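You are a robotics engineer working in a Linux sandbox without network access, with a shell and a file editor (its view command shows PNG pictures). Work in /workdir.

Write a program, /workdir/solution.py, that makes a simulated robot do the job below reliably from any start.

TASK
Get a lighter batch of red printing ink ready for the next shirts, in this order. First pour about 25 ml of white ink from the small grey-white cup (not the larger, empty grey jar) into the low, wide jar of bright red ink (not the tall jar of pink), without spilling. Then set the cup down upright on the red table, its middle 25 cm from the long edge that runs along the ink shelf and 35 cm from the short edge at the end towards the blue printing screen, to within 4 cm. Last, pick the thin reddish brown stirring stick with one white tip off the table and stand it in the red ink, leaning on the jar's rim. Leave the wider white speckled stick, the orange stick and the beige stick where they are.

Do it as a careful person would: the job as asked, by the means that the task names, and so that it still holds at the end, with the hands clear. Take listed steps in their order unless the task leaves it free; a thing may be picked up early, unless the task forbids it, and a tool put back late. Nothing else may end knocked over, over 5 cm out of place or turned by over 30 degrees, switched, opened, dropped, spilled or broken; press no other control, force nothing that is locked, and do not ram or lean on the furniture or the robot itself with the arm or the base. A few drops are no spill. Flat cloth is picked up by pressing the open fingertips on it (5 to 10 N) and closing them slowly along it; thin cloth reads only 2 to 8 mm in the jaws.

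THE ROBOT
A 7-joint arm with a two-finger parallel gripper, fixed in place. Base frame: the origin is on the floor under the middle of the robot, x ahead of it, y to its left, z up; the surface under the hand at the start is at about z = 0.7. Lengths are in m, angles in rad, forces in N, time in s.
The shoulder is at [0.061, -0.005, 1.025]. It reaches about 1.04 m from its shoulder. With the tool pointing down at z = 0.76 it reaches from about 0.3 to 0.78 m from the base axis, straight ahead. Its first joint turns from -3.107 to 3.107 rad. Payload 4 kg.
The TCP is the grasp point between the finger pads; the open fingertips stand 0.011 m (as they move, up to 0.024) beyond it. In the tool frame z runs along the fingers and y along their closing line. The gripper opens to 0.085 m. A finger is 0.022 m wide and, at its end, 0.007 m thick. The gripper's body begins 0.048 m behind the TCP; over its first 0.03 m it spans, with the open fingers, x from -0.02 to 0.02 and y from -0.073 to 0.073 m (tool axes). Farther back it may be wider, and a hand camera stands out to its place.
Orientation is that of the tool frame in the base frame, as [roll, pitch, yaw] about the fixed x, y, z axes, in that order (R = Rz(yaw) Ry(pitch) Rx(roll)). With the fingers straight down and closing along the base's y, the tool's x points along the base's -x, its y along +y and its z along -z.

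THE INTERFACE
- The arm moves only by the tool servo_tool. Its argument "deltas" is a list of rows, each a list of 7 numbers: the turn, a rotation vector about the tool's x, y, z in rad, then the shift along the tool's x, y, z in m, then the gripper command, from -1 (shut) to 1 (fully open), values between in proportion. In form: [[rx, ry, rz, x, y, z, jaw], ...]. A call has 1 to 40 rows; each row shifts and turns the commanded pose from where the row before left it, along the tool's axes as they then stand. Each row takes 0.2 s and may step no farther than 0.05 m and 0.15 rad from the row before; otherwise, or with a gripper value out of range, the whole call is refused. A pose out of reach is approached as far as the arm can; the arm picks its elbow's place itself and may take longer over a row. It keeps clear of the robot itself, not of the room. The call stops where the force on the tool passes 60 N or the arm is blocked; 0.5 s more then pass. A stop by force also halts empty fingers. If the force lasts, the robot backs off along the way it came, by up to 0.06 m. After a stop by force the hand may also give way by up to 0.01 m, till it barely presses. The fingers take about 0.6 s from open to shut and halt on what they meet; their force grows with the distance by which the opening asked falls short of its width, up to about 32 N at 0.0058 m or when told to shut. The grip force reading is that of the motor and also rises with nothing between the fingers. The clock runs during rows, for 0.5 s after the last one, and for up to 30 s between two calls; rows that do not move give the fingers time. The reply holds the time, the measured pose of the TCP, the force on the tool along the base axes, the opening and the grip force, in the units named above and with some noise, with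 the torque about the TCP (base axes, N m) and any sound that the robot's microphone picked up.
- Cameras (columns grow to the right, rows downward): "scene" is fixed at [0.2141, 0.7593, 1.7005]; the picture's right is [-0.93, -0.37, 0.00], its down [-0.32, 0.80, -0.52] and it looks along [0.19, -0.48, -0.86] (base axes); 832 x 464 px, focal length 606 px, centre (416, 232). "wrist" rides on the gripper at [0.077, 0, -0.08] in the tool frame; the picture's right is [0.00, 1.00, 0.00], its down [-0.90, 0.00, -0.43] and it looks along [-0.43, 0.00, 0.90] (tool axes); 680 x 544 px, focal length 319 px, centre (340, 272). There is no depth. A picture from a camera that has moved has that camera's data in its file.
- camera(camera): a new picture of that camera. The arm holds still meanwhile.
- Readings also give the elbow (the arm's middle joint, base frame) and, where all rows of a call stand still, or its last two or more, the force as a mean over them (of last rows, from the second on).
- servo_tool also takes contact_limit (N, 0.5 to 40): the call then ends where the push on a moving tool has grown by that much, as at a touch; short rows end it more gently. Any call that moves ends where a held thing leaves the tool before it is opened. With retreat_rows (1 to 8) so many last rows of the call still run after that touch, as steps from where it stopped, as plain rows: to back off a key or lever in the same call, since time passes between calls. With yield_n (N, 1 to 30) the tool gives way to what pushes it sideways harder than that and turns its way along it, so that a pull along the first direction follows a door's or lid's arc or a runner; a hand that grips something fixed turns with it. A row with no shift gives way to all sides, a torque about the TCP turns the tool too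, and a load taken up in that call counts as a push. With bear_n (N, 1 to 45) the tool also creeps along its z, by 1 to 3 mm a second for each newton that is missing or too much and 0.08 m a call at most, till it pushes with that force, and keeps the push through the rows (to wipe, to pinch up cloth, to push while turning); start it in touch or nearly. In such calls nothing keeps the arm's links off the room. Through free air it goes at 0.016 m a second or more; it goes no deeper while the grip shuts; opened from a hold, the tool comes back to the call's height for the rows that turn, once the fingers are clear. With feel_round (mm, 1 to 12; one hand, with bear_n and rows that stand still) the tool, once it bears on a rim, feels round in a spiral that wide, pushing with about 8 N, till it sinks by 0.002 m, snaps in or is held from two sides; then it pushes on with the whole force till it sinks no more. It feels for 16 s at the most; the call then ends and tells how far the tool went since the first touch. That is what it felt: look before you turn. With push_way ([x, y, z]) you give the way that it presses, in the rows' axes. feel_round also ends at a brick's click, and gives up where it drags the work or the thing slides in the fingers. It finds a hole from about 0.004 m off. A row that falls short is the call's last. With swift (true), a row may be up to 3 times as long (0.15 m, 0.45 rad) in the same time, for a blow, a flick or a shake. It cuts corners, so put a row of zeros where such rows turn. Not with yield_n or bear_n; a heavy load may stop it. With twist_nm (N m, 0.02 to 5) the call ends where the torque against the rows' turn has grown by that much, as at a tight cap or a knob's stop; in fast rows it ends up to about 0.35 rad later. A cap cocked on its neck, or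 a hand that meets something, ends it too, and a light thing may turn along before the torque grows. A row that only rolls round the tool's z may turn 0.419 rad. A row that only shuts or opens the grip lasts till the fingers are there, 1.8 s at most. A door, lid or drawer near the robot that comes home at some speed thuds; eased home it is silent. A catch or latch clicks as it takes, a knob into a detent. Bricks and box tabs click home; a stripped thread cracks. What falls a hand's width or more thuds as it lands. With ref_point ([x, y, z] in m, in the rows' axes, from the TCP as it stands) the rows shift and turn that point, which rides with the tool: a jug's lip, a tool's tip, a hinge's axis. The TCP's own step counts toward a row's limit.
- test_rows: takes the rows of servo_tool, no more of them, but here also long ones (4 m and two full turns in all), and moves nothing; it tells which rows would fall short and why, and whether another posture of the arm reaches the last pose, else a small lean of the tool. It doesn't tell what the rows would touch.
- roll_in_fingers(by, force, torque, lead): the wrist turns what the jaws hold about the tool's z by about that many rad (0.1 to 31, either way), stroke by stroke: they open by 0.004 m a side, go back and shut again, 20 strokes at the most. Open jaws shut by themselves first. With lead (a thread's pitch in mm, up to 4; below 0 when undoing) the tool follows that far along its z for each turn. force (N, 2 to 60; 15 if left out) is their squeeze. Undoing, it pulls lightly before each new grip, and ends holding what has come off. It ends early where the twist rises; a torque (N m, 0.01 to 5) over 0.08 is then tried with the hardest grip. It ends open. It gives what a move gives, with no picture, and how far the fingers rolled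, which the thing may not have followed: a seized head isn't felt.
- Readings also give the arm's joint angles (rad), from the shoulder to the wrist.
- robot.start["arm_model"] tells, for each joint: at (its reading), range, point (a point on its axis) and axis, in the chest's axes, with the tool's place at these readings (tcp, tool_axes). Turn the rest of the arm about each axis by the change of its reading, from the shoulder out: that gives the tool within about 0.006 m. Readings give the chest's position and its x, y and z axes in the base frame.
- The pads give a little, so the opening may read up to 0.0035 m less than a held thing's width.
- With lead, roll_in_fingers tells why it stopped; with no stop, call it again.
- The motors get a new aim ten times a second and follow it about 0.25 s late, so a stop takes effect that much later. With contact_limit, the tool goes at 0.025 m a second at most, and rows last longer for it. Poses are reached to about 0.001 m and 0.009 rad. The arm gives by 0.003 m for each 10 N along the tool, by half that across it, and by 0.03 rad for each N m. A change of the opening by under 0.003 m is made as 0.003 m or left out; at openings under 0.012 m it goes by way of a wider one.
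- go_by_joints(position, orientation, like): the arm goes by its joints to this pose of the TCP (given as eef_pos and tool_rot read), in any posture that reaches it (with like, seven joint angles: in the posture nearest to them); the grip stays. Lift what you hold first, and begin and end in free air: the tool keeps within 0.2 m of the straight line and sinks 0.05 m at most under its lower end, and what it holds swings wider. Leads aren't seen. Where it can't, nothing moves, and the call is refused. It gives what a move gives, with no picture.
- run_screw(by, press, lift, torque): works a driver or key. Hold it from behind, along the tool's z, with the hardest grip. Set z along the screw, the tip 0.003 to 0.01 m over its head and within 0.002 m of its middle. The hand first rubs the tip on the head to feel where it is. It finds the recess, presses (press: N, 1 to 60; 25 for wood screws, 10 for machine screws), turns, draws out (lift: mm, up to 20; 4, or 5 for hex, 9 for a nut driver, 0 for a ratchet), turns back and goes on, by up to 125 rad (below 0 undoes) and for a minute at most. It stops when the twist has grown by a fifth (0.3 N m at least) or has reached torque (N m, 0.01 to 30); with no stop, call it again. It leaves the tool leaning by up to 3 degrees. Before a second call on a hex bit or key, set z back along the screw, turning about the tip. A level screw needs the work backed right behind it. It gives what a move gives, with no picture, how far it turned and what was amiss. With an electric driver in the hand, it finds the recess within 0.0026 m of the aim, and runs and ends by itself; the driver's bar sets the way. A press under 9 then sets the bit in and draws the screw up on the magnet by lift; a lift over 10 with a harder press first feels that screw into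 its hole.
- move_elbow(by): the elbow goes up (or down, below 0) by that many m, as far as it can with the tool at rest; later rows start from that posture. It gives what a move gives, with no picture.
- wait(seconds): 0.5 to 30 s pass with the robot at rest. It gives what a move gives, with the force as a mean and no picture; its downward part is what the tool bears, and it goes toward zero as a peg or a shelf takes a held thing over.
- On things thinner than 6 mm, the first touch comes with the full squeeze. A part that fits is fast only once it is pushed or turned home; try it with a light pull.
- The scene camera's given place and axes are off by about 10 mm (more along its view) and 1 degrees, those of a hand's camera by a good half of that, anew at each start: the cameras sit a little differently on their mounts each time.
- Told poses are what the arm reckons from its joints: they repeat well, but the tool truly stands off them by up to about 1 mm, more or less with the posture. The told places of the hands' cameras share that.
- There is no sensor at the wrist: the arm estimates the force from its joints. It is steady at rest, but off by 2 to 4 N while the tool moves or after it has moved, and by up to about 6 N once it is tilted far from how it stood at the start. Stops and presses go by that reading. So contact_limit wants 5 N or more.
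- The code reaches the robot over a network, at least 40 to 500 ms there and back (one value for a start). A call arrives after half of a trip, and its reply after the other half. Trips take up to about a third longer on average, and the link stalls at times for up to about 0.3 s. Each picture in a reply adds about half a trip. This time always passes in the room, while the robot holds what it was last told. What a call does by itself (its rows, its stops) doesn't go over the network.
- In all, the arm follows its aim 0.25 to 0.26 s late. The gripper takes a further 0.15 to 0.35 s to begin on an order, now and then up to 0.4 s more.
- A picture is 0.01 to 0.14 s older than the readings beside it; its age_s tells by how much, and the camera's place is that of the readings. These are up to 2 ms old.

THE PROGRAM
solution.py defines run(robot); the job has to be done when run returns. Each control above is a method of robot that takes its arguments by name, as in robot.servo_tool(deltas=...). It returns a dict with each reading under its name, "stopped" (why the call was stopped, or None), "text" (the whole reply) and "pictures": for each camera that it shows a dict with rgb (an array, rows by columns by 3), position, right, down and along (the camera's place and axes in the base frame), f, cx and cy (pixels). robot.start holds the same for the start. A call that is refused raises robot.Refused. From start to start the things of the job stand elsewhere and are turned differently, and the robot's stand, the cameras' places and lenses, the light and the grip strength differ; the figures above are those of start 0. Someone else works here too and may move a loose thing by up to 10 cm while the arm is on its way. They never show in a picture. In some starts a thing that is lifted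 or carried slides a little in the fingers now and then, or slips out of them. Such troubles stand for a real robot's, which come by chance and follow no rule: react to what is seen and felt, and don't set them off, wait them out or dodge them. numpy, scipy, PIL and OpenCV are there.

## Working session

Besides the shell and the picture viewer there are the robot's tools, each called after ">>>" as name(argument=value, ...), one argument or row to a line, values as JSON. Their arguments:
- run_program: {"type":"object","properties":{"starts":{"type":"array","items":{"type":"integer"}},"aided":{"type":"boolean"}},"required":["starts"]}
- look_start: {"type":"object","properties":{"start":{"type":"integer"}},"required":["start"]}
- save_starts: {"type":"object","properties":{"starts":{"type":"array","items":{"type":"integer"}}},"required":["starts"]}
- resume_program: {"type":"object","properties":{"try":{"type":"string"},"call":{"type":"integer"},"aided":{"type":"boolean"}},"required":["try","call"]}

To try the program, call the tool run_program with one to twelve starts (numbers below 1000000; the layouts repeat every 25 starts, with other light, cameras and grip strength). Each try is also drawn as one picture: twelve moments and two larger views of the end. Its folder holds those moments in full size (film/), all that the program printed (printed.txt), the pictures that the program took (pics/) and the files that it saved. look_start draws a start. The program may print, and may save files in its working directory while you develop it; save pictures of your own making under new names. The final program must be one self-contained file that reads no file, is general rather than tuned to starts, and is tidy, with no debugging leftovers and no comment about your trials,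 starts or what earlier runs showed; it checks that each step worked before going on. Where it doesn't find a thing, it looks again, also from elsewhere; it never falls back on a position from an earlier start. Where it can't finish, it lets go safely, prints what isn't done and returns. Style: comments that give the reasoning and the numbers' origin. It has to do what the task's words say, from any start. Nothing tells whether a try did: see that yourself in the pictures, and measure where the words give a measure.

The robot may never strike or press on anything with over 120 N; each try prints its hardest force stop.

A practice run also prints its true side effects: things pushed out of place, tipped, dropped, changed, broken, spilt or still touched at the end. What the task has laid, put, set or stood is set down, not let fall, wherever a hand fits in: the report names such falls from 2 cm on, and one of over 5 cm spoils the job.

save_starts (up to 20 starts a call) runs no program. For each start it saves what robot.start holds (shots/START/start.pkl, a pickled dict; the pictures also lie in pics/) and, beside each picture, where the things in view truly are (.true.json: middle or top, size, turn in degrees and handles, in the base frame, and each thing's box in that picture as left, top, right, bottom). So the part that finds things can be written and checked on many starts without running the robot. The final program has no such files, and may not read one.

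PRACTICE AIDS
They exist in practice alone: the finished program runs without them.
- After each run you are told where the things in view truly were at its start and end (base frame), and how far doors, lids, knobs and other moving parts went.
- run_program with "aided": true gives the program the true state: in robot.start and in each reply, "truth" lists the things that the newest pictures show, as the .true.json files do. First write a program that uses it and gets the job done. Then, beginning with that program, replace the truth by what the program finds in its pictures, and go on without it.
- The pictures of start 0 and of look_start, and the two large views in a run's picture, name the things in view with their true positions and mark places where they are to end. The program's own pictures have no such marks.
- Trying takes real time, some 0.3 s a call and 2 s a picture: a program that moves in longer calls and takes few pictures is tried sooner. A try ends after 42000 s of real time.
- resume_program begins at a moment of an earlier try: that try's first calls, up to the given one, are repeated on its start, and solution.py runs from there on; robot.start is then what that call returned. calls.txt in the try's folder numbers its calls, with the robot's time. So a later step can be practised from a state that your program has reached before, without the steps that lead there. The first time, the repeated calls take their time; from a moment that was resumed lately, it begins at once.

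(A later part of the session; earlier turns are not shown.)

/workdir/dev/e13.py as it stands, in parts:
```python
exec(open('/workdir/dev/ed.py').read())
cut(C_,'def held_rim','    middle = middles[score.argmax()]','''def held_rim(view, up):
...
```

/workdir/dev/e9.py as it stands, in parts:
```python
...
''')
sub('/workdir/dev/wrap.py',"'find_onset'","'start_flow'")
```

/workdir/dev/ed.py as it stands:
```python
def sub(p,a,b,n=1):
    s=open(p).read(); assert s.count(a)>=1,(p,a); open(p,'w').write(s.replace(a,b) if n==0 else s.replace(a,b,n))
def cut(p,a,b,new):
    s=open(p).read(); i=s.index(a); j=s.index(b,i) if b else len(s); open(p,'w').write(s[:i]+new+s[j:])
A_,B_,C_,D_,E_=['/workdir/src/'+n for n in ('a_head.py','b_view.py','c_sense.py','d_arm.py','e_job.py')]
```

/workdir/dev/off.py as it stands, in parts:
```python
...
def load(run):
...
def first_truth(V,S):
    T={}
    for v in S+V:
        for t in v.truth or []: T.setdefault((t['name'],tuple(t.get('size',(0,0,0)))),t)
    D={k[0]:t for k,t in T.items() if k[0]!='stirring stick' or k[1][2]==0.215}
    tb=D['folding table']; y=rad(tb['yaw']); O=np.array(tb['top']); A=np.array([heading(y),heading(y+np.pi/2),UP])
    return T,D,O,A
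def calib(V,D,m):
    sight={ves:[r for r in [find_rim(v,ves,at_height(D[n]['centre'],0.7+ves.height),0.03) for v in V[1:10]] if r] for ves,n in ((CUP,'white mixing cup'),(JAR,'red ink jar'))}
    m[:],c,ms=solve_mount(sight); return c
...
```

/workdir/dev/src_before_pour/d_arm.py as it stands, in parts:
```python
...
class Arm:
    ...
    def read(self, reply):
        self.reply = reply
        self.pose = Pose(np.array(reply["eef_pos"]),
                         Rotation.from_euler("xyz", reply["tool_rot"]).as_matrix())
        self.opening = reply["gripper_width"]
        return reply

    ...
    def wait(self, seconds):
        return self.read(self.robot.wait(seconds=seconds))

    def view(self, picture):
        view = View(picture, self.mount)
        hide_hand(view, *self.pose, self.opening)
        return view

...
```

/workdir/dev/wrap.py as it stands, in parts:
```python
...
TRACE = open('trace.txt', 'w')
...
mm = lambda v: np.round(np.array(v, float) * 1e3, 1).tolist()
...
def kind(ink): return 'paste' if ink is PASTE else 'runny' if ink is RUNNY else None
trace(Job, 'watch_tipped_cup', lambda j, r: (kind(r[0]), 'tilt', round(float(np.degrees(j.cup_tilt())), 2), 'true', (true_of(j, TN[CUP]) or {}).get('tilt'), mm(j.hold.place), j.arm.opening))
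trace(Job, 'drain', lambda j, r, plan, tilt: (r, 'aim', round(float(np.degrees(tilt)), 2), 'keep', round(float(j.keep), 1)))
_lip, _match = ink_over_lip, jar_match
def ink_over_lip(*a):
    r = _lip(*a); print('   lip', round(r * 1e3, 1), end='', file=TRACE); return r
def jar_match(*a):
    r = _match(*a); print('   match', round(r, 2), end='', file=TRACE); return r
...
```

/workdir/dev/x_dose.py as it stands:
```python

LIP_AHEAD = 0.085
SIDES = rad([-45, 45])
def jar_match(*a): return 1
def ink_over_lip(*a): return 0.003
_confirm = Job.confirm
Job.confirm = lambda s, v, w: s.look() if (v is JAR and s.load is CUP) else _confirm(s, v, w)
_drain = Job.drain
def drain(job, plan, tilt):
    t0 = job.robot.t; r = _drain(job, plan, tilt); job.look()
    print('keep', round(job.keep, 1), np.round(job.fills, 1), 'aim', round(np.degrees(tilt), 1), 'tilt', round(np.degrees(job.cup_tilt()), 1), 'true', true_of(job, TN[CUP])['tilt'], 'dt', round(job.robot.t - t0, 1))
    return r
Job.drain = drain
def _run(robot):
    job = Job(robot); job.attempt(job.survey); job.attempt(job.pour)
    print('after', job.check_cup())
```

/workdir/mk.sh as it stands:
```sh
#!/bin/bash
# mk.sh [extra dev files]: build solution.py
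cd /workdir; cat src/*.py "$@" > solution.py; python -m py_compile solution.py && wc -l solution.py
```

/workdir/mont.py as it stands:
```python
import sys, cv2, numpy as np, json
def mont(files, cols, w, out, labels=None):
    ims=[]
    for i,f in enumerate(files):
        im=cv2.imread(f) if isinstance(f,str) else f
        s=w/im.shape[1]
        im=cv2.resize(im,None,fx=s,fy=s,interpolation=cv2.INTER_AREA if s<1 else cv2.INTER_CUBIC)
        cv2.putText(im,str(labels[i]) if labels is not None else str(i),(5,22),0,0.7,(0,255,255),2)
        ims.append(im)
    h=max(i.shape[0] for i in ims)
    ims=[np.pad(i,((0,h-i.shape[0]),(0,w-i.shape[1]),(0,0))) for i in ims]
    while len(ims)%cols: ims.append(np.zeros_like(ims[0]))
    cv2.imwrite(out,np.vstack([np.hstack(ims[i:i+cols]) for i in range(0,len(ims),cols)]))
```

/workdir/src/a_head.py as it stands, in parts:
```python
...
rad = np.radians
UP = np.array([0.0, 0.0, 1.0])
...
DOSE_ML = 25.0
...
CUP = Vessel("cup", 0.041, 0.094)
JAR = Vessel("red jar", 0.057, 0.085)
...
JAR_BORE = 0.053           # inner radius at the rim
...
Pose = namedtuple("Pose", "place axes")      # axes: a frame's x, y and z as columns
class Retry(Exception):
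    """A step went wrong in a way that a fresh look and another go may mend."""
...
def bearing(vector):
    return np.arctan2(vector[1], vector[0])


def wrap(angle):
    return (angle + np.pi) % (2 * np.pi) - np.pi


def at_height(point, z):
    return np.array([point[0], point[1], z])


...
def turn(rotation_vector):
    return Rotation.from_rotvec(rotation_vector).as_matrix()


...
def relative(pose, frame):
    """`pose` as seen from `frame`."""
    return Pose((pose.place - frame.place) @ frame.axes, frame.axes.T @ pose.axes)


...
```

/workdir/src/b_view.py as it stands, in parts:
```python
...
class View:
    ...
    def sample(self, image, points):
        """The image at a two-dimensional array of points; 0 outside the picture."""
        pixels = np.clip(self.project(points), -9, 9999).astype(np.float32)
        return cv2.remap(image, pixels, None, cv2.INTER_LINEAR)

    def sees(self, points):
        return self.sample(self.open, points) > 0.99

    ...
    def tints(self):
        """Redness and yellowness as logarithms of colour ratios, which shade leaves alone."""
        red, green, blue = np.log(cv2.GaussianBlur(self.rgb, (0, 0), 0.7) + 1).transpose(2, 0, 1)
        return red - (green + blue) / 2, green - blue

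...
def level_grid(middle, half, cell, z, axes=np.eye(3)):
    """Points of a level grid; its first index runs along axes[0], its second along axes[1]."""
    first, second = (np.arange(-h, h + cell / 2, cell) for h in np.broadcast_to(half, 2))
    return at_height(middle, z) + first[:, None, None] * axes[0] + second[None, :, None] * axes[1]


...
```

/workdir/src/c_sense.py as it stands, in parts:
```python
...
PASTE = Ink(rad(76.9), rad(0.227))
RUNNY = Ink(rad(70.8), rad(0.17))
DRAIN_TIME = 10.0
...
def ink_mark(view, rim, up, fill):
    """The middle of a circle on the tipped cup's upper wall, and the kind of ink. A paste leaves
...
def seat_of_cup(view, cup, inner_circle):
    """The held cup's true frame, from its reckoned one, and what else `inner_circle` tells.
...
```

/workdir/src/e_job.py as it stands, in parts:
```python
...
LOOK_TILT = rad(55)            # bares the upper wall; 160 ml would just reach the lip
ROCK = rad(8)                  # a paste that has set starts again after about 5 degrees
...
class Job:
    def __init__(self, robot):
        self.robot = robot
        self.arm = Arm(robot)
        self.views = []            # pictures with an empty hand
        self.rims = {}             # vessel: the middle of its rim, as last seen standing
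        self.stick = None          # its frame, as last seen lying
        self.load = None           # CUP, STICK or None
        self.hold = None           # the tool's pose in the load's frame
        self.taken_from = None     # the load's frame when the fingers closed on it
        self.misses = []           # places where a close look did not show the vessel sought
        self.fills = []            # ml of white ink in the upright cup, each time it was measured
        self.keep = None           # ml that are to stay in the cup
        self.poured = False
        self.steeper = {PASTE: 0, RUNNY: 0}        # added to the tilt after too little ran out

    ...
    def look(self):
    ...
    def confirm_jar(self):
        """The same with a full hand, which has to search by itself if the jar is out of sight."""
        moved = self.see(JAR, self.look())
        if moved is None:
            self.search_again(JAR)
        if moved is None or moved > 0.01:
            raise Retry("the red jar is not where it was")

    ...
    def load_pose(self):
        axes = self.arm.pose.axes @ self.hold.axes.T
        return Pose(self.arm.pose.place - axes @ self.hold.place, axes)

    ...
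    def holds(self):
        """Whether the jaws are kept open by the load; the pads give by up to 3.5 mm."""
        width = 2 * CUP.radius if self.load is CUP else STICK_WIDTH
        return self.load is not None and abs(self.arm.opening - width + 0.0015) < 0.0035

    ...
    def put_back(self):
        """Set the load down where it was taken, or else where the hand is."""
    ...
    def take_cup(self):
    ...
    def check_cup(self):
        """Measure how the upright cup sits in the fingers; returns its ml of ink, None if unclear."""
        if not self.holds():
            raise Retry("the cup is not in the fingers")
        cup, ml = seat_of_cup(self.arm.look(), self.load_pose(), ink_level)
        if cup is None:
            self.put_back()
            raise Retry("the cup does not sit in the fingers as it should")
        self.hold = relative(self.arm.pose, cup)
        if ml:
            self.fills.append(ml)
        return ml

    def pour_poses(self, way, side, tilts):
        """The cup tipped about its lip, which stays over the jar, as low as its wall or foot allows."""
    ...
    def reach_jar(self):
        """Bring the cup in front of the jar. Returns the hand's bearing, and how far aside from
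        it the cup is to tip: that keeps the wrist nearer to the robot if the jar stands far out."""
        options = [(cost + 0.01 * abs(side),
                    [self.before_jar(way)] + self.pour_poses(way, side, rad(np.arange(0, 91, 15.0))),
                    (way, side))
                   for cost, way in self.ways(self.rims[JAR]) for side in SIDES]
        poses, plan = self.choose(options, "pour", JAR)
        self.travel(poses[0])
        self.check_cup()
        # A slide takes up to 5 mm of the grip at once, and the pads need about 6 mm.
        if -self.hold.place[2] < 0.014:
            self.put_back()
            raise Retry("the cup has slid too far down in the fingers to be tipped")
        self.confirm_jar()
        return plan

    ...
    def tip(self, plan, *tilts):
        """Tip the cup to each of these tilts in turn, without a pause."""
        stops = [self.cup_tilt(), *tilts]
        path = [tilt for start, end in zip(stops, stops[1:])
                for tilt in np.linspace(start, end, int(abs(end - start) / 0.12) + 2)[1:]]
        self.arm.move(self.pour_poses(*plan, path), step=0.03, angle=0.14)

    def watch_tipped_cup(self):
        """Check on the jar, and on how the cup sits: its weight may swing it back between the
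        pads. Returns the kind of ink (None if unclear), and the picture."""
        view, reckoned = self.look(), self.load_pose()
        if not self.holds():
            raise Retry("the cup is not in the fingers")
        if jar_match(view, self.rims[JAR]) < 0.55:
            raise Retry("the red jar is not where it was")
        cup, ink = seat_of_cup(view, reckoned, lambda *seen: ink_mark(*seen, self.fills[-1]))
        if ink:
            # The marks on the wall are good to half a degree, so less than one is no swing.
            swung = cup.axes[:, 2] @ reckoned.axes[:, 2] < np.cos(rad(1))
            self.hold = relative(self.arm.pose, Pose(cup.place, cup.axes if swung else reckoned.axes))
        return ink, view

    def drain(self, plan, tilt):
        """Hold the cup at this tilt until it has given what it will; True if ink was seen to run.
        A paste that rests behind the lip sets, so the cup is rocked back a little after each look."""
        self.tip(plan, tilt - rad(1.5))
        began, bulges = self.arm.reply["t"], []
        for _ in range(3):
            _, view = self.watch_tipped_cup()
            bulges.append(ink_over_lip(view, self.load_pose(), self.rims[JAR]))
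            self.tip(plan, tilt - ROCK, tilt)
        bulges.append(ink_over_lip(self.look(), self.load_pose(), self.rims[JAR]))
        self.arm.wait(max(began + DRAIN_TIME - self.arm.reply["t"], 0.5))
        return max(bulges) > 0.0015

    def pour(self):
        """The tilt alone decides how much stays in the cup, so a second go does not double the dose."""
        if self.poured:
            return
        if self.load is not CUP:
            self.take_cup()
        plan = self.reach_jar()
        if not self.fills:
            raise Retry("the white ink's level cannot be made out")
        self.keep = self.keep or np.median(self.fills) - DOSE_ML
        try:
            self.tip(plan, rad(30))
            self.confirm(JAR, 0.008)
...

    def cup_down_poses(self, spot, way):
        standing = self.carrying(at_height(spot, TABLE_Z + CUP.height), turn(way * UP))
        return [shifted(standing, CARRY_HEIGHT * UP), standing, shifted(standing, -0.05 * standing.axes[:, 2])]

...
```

View /workdir/v/a.png

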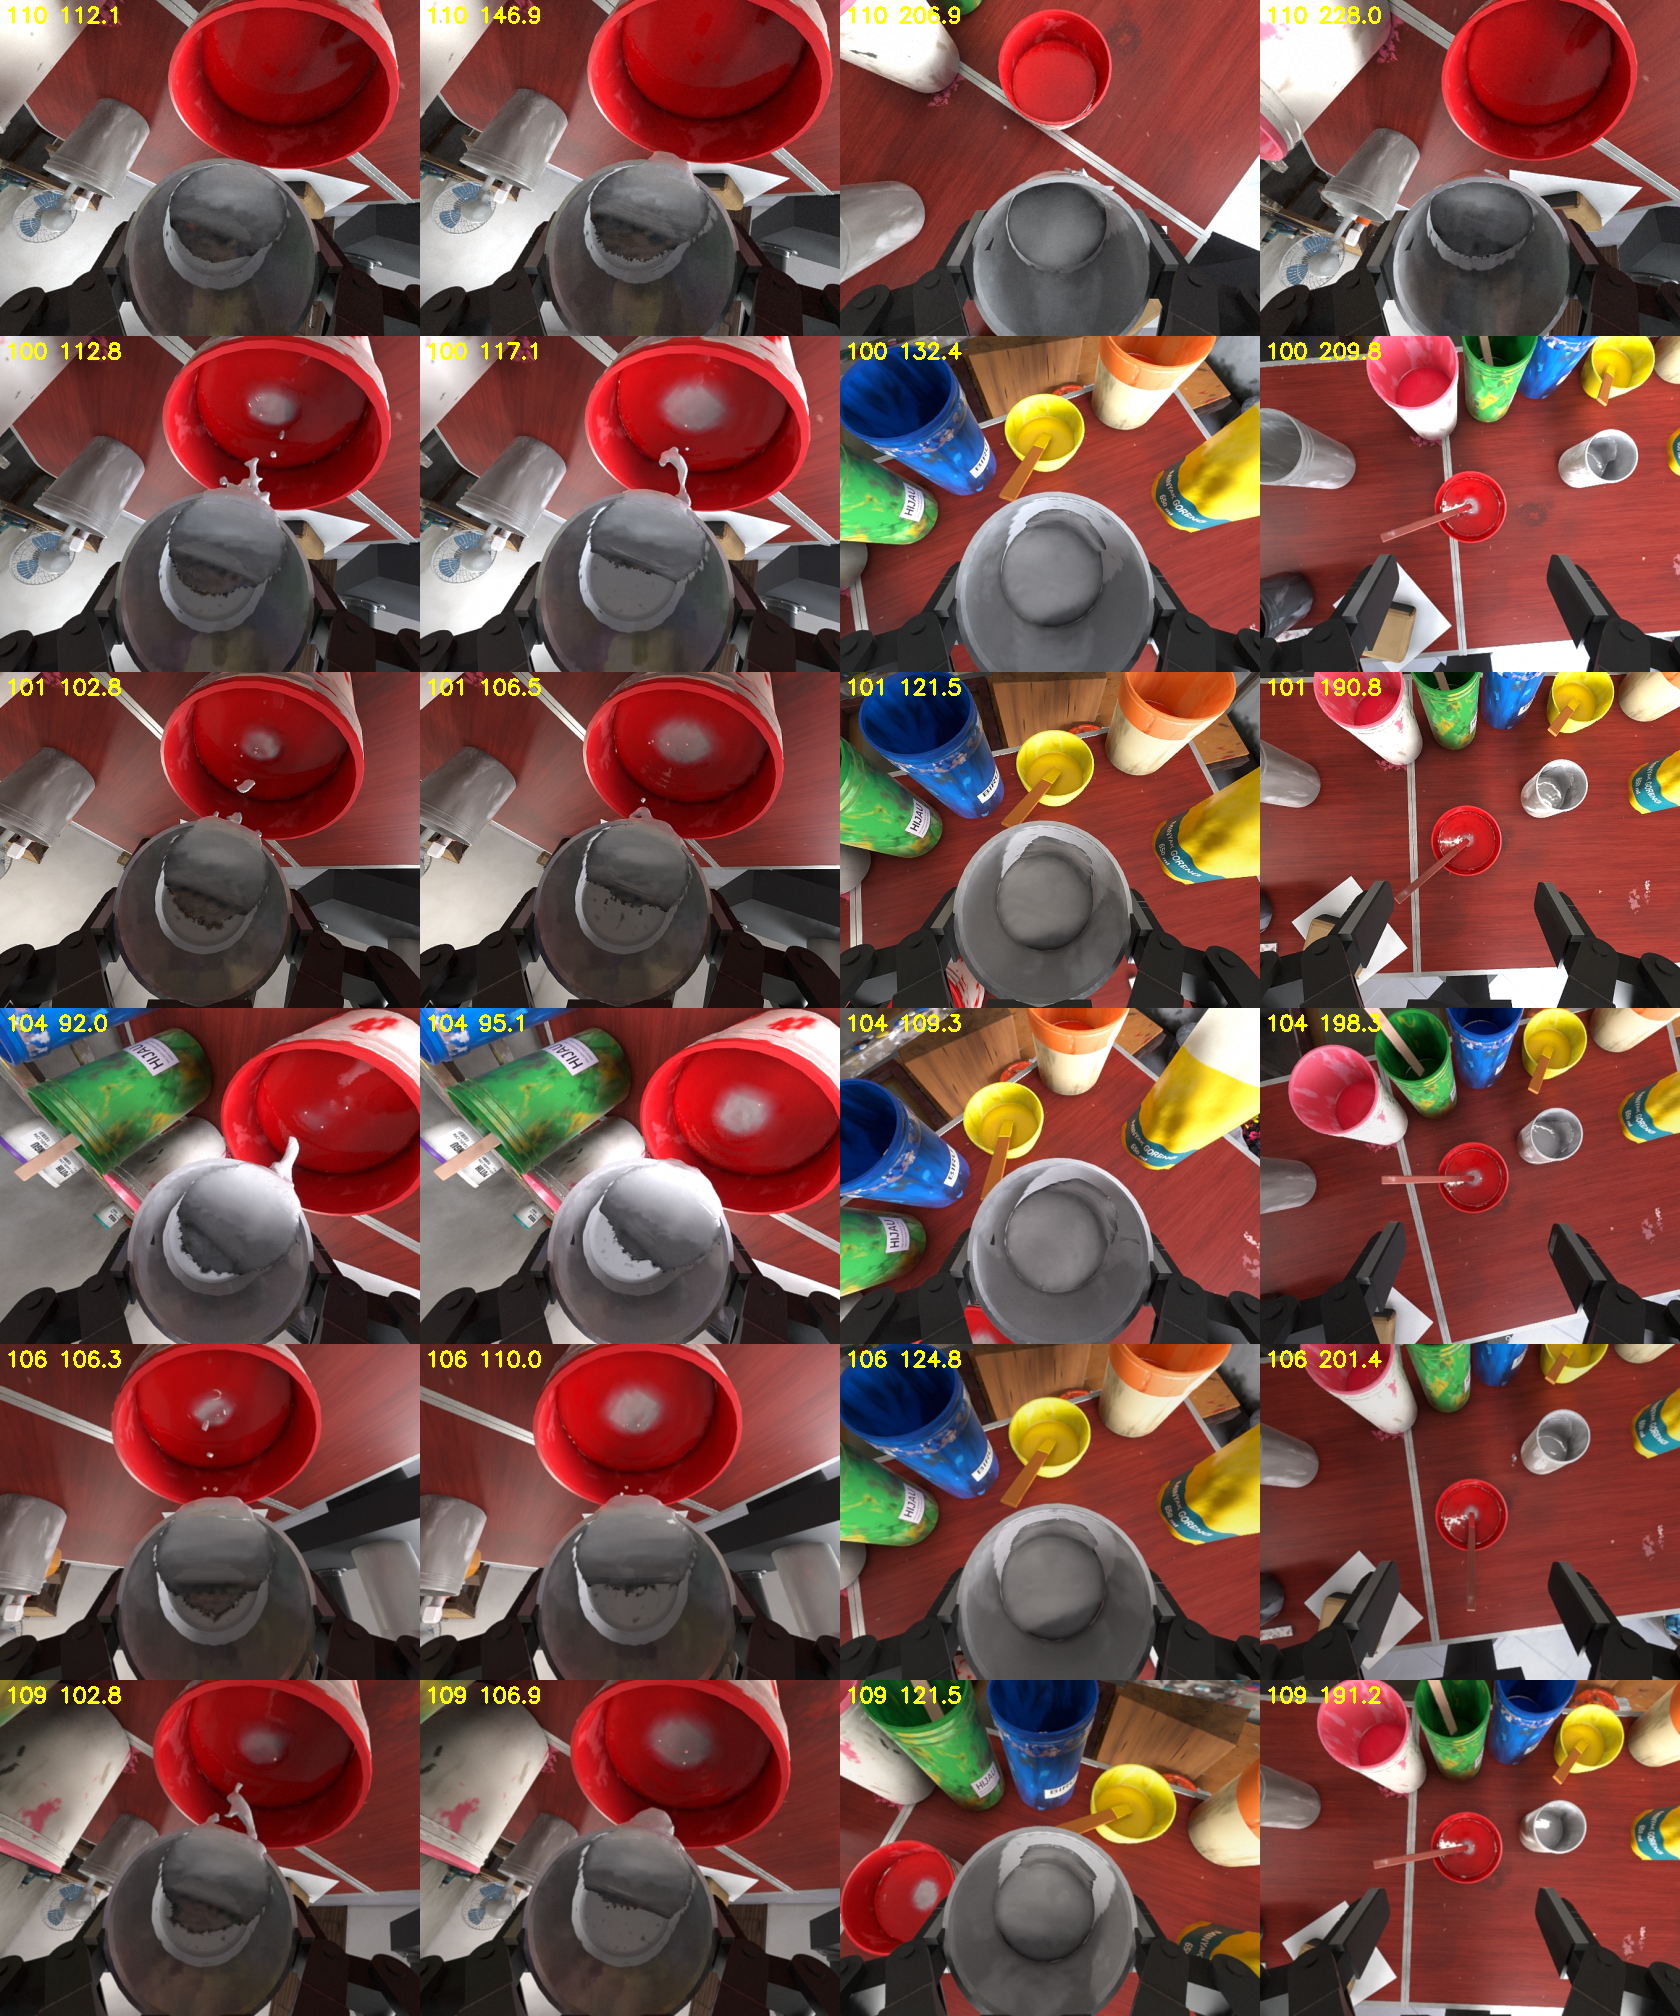

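```bash
cd /workdir; grep -c runny runs/021*/trace.txt | tr '\n' ' '; echo; cat > t58.py <<'E'
exec(open('dev/off.py').read())
def white(view, rim, th):
    grid = level_grid(rim, JAR_BORE, 0.001, rim[2])
    mouth = (np.linalg.norm(grid - rim, axis=-1) < JAR_BORE - 0.008) & view.sees(grid)
    return np.mean(view.sample(view.tints[0], grid)[mouth] < th)
for r in sys.argv[1:]:
    V,S,m=load(r); T,D,O,A=first_truth(V,S); calib(V,D,m); rim=at_height(D['red ink jar']['centre'],0.785)
    d=[v for v in V if 'drain' in v.tag or 'watch' in v.tag][:8]
    print(r,' | '.join(' '.join(f'{100*white(v,rim,th):.0f}' for v in d) for th in (0.7,1.0,1.4)))
E
python t58.py $(ls runs | grep 021)
```

```text
runs/021_start100/trace.txt:0 runs/021_start101/trace.txt:0 runs/021_start102/trace.txt:0 runs/021_start104/trace.txt:0 runs/021_start105/trace.txt:0 runs/021_start106/trace.txt:0 runs/021_start107/trace.txt:0 runs/021_start108/trace.txt:0 runs/021_start109/trace.txt:0 runs/021_start110/trace.txt:0 runs/021_start111/trace.txt:0 runs/021_start53/trace.txt:0 
021_start100 3 0 15 12 15 | 3 0 16 13 17 | 6 4 23 19 21
021_start101 3 0 8 10 13 | 3 0 10 12 14 | 6 2 12 15 18
021_start102 2 1 11 10 13 | 3 1 12 12 15 | 3 4 16 15 18
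021_start104 8 2 15 15 17 | 9 2 16 16 20 | 10 5 22 21 25
021_start105 1 0 6 14 11 | 1 0 7 16 13 | 2 2 9 18 15
021_start106 1 0 5 14 11 | 1 0 6 15 12 | 1 0 7 17 15
021_start107 2 0 | 2 0 | 2 1
021_start108 2 0 11 14 14 | 2 0 11 15 15 | 3 1 12 17 16
021_start109 5 1 15 13 19 | 5 1 17 15 21 | 8 5 21 19 24
021_start110 2 0 0 0 2 0 0 1 | 2 0 0 0 2 0 0 1 | 4 4 3 5 7 5 4 7
021_start111 4 10 17 17 16 | 4 11 19 19 18 | 5 13 22 23 21
021_start53 1 0 4 8 12 | 1 0 5 10 14 | 10 3 8 12 17
```

```bash
cd /workdir; cat dev/cache.py; python dev/cache.py 021_start111 021_start107 021_start110 021_start108 021_start106 019_start58 >/dev/null; cat t46.py
```

```text
# cache the held-cup views of runs
exec(open('dev/off.py').read())
for r in sys.argv[1:]:
    if os.path.exists(f'v/c_{r}.pkl'): continue
    V,S,m=load(r); T,D,O,A=first_truth(V,S); calib(V,D,m)
    out=[]
    for i,v in enumerate(V):
        if any(k in v.tag for k in ('check_cup','ink_runs','drain','_run_code/_run/look','measure','pour/')):
            t=[t for t in v.truth or [] if t['name']=='white mixing cup']
            out.append(dict(i=i,tag=v.tag,rgb=v.rgb.astype(np.uint8),place=v.told_place,axes=v.told_axes,f=v.focal,mid=v.middle,mount=m.copy(),tool=tuple(v.tool),w=v.read['gripper_width'],t=v.read['t'],true=t[0] if t else None))
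    pickle.dump(out,open(f'v/c_{r}.pkl','wb'))
exec(open('dev/off.py').read())
exec(os.environ.get('SET',''))
for r in sys.argv[1:]:
    V=cached(r); fills=[]; fill=135; print(r[:3]+r[9:],end=' '); hold=None; n=0; cpu=0; t1=None
    for v in V:
        t=v.true; t0=time.process_time()
        if hold is None:
            way=bearing(v.tool.axes[:,1])+np.pi/2
            hold=relative(v.tool,Pose(v.tool.place+0.021*UP,turn(way*UP)))
        ax=v.tool.axes@hold.axes.T; cup=Pose(v.tool.place-ax@hold.place,ax); tilt=np.degrees(np.arccos(min(1,ax[2,2])))
        if 'check_cup' in v.tag:
            c,ml=seat_of_cup(v,cup,ink_level)
            if c is None: print('NORIM',end=' '); continue
            if '_run_code' not in v.tag:
                hold=relative(v.tool,c)
                if ml: fills.append(ml); fill=np.median(fills)
            print(f'[{ml and round(ml,1)}]',end='')
        else:
            t1=t1 or v.t; n+=1
            c,k=seat_of_cup(v,cup,lambda *a: ink_mark(*a,fill))
            if c is None: print('NORIM',end=' '); continue
            e=np.degrees(np.arccos(c.axes[2,2])); ref=tilt if abs(tilt-t['tilt'])<0.55 else t['tilt']
            if abs(e-tilt)>1: hold=relative(v.tool,c)
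            print(f' {"P" if k is PASTE else "R" if k else "?"}{e-ref:+.1f}'+('*' if v.t>t1+9 else ''),end='')
        cpu=max(cpu,time.process_time()-t0)
    print(' cpu',round(cpu,2))
```

```bash
cd /workdir; cat > t59.py <<'E'
exec(open('dev/off.py').read())
from mont import mont
ims=[];lab=[]
for r in sys.argv[1:]:
    V,S,m=load(r); T,D,O,A=first_truth(V,S); calib(V,D,m); hold=None; fill=None; print(r,end=' ')
    for i,v in enumerate(V):
        up='check_cup' in v.tag
        if not (up or 'watch' in v.tag): continue
        t=[t for t in v.truth if t['name']=='white mixing cup'][0]
        if hold is None or (up and 'take_cup' in v.tag and v.tool.place[2]<0.8):
            way=bearing(v.tool.axes[:,1])+np.pi/2; hold=relative(v.tool,Pose(v.tool.place+0.021*UP,turn(way*UP)))
        ax=v.tool.axes@hold.axes.T; cup=Pose(v.tool.place-ax@hold.place,ax)
        c,k=seat_of_cup(v,cup,ink_level if up else lambda *a: ink_mark(*a,fill))
        if c is None: print('NORIM',i,end=' '); ims.append(cv2.cvtColor(v.rgb.astype(np.uint8),cv2.COLOR_RGB2BGR)); lab.append(r); continue
        hold=relative(v.tool,c); e=np.degrees(np.arccos(min(1,c.axes[2,2])))
        if up: fill=fill or k; print(f'[{k and round(k)} {e:.0f}/{t["tilt"]}]',end='')
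        else: print(f' {"P" if k is PASTE else "R" if k else "?"}{e-t["tilt"]:+.1f}',end='')
    print()
if ims: mont(ims,2,680,'v/a.png',lab)
E
python t59.py 021_start111 021_start107 021_start110 021_start108 019_start58; grep -B4 -A4 "stand the stick" runs/021_start106/trace.txt | cut -c1-160;  grep -n -i "reach" runs/021_start106/trace.txt | cut -c1-200
```

```text
021_start111 [151 0/0][151 0/0][151 0/0][None 0/0][180 2/0] P-0.9 P-1.5 P-1.5 P-0.9[None 3/4][None 3/4]
021_start107 [140 0/0][141 0/0][140 0/0][None 0/0][None 0/0][None 0/3][None 0/5] P+0.6 P-0.3[None 0/2][None 0/0][None 0/0][None 0/0][142 1/0]
021_start110 [142 0/0][141 1/1][142 0/0] P-0.2 P-0.8 P-0.4[None 0/2] P-1.5 P-1.3[None 0/1] P-2.9 P-2.2[None 0/3] P-4.3 P-4.3[None 1/4]NORIM 43 [None 0/2] P-3.1 P-2.9[None 0/1]NORIM 52 [None 0/1] P-4.3
021_start108 [110 0/0]NORIM 18 [110 0/0][116 1/1][117 0/0] P+0.3 P+0.3 P+0.3 P+0.7[None 0/0][None 0/0]
019_start58 [113 0/0]NORIM 16 [114 0/0][114 0/0][115 3/3] P+0.5 P+0.1 P+0.1 P+0.2 P+0.2[None 0/0]
[144.8] search_stick: ([10.5, 0.8, -2.0], -0.1, -90.0)
[148.3] search_stick: ([1.7, -1.1, -2.0], 0.2, -90.0)
[148.3] choose: ('take the stick', [], 'az', -45, 'room', 156.8, 'stretch', 0.0)
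[159.5] stop in attempt/stand_stick/take_stick/feel: stopped in row 8: the force on the tool changed by as much a [0.3107, -0.3119, 0.7241]
[165.3] choose: ('stand the stick in the jar', [-8, 0], 'az', -8, 'room', 27.2, 'stretch', 0.0)
[169.9] see: ('red jar', 0.0, [2.3, -0.2, 1.1])
[174.4] choose: ('stand the stick in the jar', [-8, 0], 'az', -8, 'room', 27.2, 'stretch', 0.0)
[177.7] see: ('red jar', 0.1, [2.4, -0.3, 1.1])
[201.4] see: ('red jar', 0.3, [2.2, -0.4, 1.1])
```

View /workdir/v/a.png

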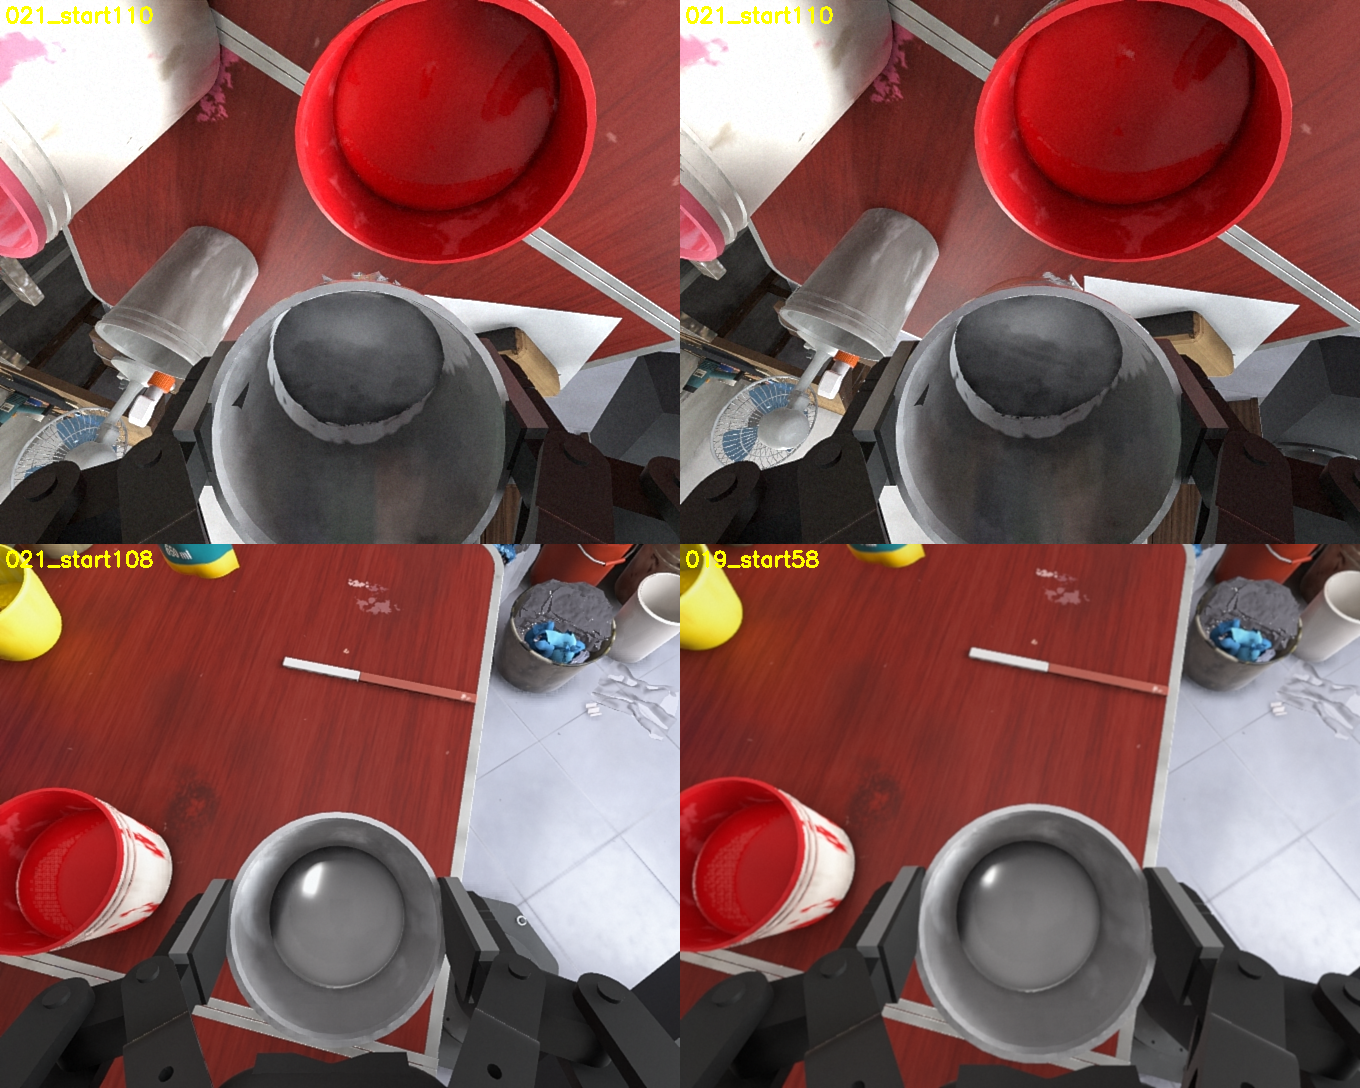

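```bash
cd /workdir; python - <<'E'
import pickle
L=pickle.load(open('runs/021_start106/log.pkl','rb'))
for t,d in L:
    if 'out of reach' in d.get('text',''): print(t,len(d['call'][1]['deltas']),d['text'][:700])
E
grep -A8 "take the cup" runs/021_start108/trace.txt | cut -c1-150
```

```text
_run_code/attempt/stand_stick/move 9 t: 172.7
eef_pos: [0.4411, -0.0592, 0.9641]
tool_rot: [3.136, 0.873, -0.14]
contact_force: [1.5, 0.4, -4.3]
wrist_torque: [-0.04, 0.78, -0.1]
gripper_width: 0.0106
gripper_force: 39.9
joint angles: [-0.166, 0.911, -0.044, 1.051, 0.031, 2.053, -0.01]
elbow: [0.3872, -0.06, 1.283]
out of reach, approached as far as the arm can: row 9 (row 9: joint 6 at its end (1 is at the shoulder); short by 0.003 m and 0.035 rad)
joints allow a turn about the tool's z of: [3.142, -3.142]
chest position: [0.0001, 0.0002, 1.0248]
chest axes: [[1.0, 0.0, 0.0], [0.0, 1.0, 0.0], [0.0, 0.0, 1.0]]
[76.3] choose: ('take the cup', [-31], 'az', 33, 'room', 73.7, 'stretch', 0.0)
[81.5] see: ('cup', 0.3, [-0.2, -0.7, 0.0])
[87.2] see: ('cup', 0.5, [0.4, -0.6, 0.0])
[93.2] check_cup: ('hold', [0.2, 1.0, -21.5], 'ml', np.float64(110.0), 'w', 0.0787, 21.8, ([-0.4, -0.3, -0.1], 0))
[101.2] stop in take_cup/check_cup/put_back/feel: stopped in row 4: the force on the tool changed by as much a [0.3663, 0.2005, 0.7969]
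[124.3] see: ('cup', 1.8, [-0.9, -0.9, 0.0])
[124.3] choose: ('take the cup', [-32], 'az', 33, 'room', 74.2, 'stretch', 0.0)
[129.5] see: ('cup', 0.3, [-0.9, -0.6, 0.0])
[135.2] see: ('cup', 0.3, [-0.6, -0.6, 0.0])
[141.1] check_cup: ('hold', [-0.8, 0.9, -20.9], 'ml', np.float64(110.6), 'w', 0.0787, 21.8, ([-0.0, -0.5, -0.2], 0))
[144.9] check_cup: ('hold', [0.6, 1.4, -20.5], 'ml', np.float64(115.8), 'w', 0.0774, 19.6, ([-0.4, -1.2, 0.3], 1))
[144.9] choose: ('pour', [-4, -20], 'az', 38, 'room', 30.0, 'stretch', 0.0)
[148.9] check_cup: ('hold', [0.7, 1.0, -20.4], 'ml', np.float64(116.7), 'w', 0.0774, 20.2, ([-0.8, -1.1, -0.3], 0))
[148.9] see: ('red jar', 0.2, [-0.1, -1.4, 0.3])
[152.4] see: ('red jar', 0.0, [-0.1, -1.4, 0.3])
```

```bash
cd /workdir; python - <<'E'
exec(open('dev/ed.py').read())
cut(C_,"def ink_over_lip(","def jar_match(",'''def white_share(view, rim):
    """How much of the jar's mouth shows white ink. Red ink has a redness near 2, white near 0."""
    grid = level_grid(rim, JAR_BORE, 0.001, rim[2])
    mouth = (np.linalg.norm(grid - rim, axis=-1) < JAR_BORE - 0.008) & view.sees(grid)
    return (mouth & (view.sample(view.tints[0], grid) < 1)).sum() / (mouth.sum() + 1)


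''')
sub(E_,"""        self.fills = []            # ml of white ink in the upright cup, each time it was measured
        self.keep = None           # ml that are to stay in the cup
        self.poured = False
""","""        self.fill = None           # ml of white ink before the cup was first tipped
        self.tipped = False
        self.poured = False
""")
sub(E_,"""        if ml:
            self.fills.append(ml)
        return ml
""","""        if ml and not self.tipped:
            # A jolt leaves ink on the wall, which can only make the level look too high.
            self.fill = min(ml, self.fill or ml)
        return ml

    def cup_hangs_low(self):
        \"\"\"A slide takes up to 7 mm of the grip at once, and the pads need about 5 mm.\"\"\"
        return self.load is CUP and -self.hold.place[2] < 0.013
""")
cut(E_,"        # A slide takes up to 5 mm","        self.confirm_jar()","""        if self.cup_hangs_low():
            raise Retry("the cup has slid too far down in the fingers")
""")
cut(E_,"    def watch_tipped_cup","    def cup_down_poses",'''    def watch_tipped_cup(self):
        """Check on the jar, and on how the cup sits: its weight may swing it back between the
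        pads. Returns the kind of ink, None if unclear."""
        view, reckoned = self.look(), self.load_pose()
        if not self.holds():
            raise Retry("the cup is not in the fingers")
        if jar_match(view, self.rims[JAR]) < 0.55:
            raise Retry("the red jar is not where it was")
        # After one tipping the ink lies lower at the back, by about as much as the dose.
        level = self.fill - DOSE_ML * self.tipped
        cup, ink = seat_of_cup(view, reckoned, lambda *seen: ink_mark(*seen, level))
        if cup:
            # The marks on the wall are good to half a degree, so less than one is no swing.
            swung = cup.axes[:, 2] @ reckoned.axes[:, 2] < np.cos(rad(1))
            self.hold = relative(self.arm.pose, Pose(cup.place, cup.axes if swung else reckoned.axes))
        return ink

    def drain(self, plan, tilt):
        """Hold the cup at this tilt until it has given what it will; True if ink is in the jar.
        A paste that rests behind the lip sets, so the cup is rocked back a little after each look."""
        self.tip(plan, tilt - rad(1.5))
        began = self.arm.reply["t"]
        for _ in range(3):
            self.watch_tipped_cup()
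            self.tip(plan, tilt - ROCK, tilt)
        self.arm.wait(max(began + DRAIN_TIME - self.arm.reply["t"], 0.5))
        # The dose spreads over a sixth of the mouth; the first drops cover under a twentieth.
        return white_share(self.look(), self.rims[JAR]) > 0.06

    def pour(self):
        """The tilt alone decides how much stays in the cup, so a second go does not double the dose."""
        if self.poured:
            return
        if self.cup_hangs_low():
            self.put_back()
        if self.load is not CUP:
            self.take_cup()
        plan = self.reach_jar()
        if not self.fill:
            raise Retry("the white ink's level cannot be made out")
        keep = self.fill - DOSE_ML
        try:
            self.tip(plan, LOOK_TILT)
            ink = self.watch_tipped_cup() or self.watch_tipped_cup() or PASTE
            if self.cup_hangs_low():
                raise Retry("the cup has slid too far down in the fingers")
            self.poured = self.drain(plan, ink.tilt + ink.per_ml * (110 - keep) + self.steeper[ink])
        finally:
            self.tipped = True
            self.tip(plan, 0)
        short = 0 if self.poured else DOSE_ML / 2
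        if ink is RUNNY:
            # It lies level again at once, and can be measured to about 5 ml.
            self.arm.wait(2)
            short = (self.check_cup() or keep + short) - keep
        self.poured = short < 8
        if not self.poured:
            self.steeper[ink] += ink.per_ml * (short - 3)
            raise Retry("too little ink has run out")

''')
W='dev/wrap.py'
sub(W,"kind(r[0])","kind(r)")
sub(W,"'keep', round(float(j.keep), 1)","'fill', round(float(j.fill), 1)")
sub(W,"_lip, _match = ink_over_lip, jar_match\ndef ink_over_lip(*a):\n    r = _lip(*a); print('   lip', round(r * 1e3, 1), end='', file=TRACE); return r","_white, _match = white_share, jar_match\ndef white_share(*a):\n    r = _white(*a); print('   white', round(r * 100), end='', file=TRACE); return r")
X='dev/x_dose.py'
sub(X,"def ink_over_lip(*a): return 0.003","def white_share(*a): return 0.2")
sub(X,"print('keep', round(job.keep, 1), np.round(job.fills, 1),","print('fill', round(job.fill, 1),")
sub(X,"r = _drain(job, plan, tilt); job.look()","r = _drain(job, plan, tilt)")
E
./mk.sh dev/wrap.py; sed -n '/def reach_jar/,/def cup_tilt/p' src/e_job.py
```

```text
1423 solution.py
    def reach_jar(self):
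        """Bring the cup in front of the jar. Returns the hand's bearing, and how far aside from
        it the cup is to tip: that keeps the wrist nearer to the robot if the jar stands far out."""
        options = [(cost + 0.01 * abs(side),
                    [self.before_jar(way)] + self.pour_poses(way, side, rad(np.arange(0, 91, 15.0))),
                    (way, side))
                   for cost, way in self.ways(self.rims[JAR]) for side in SIDES]
        poses, plan = self.choose(options, "pour", JAR)
        self.travel(poses[0])
        self.check_cup()
        if self.cup_hangs_low():
            raise Retry("the cup has slid too far down in the fingers")
        self.confirm_jar()
        return plan

    def cup_tilt(self):
```

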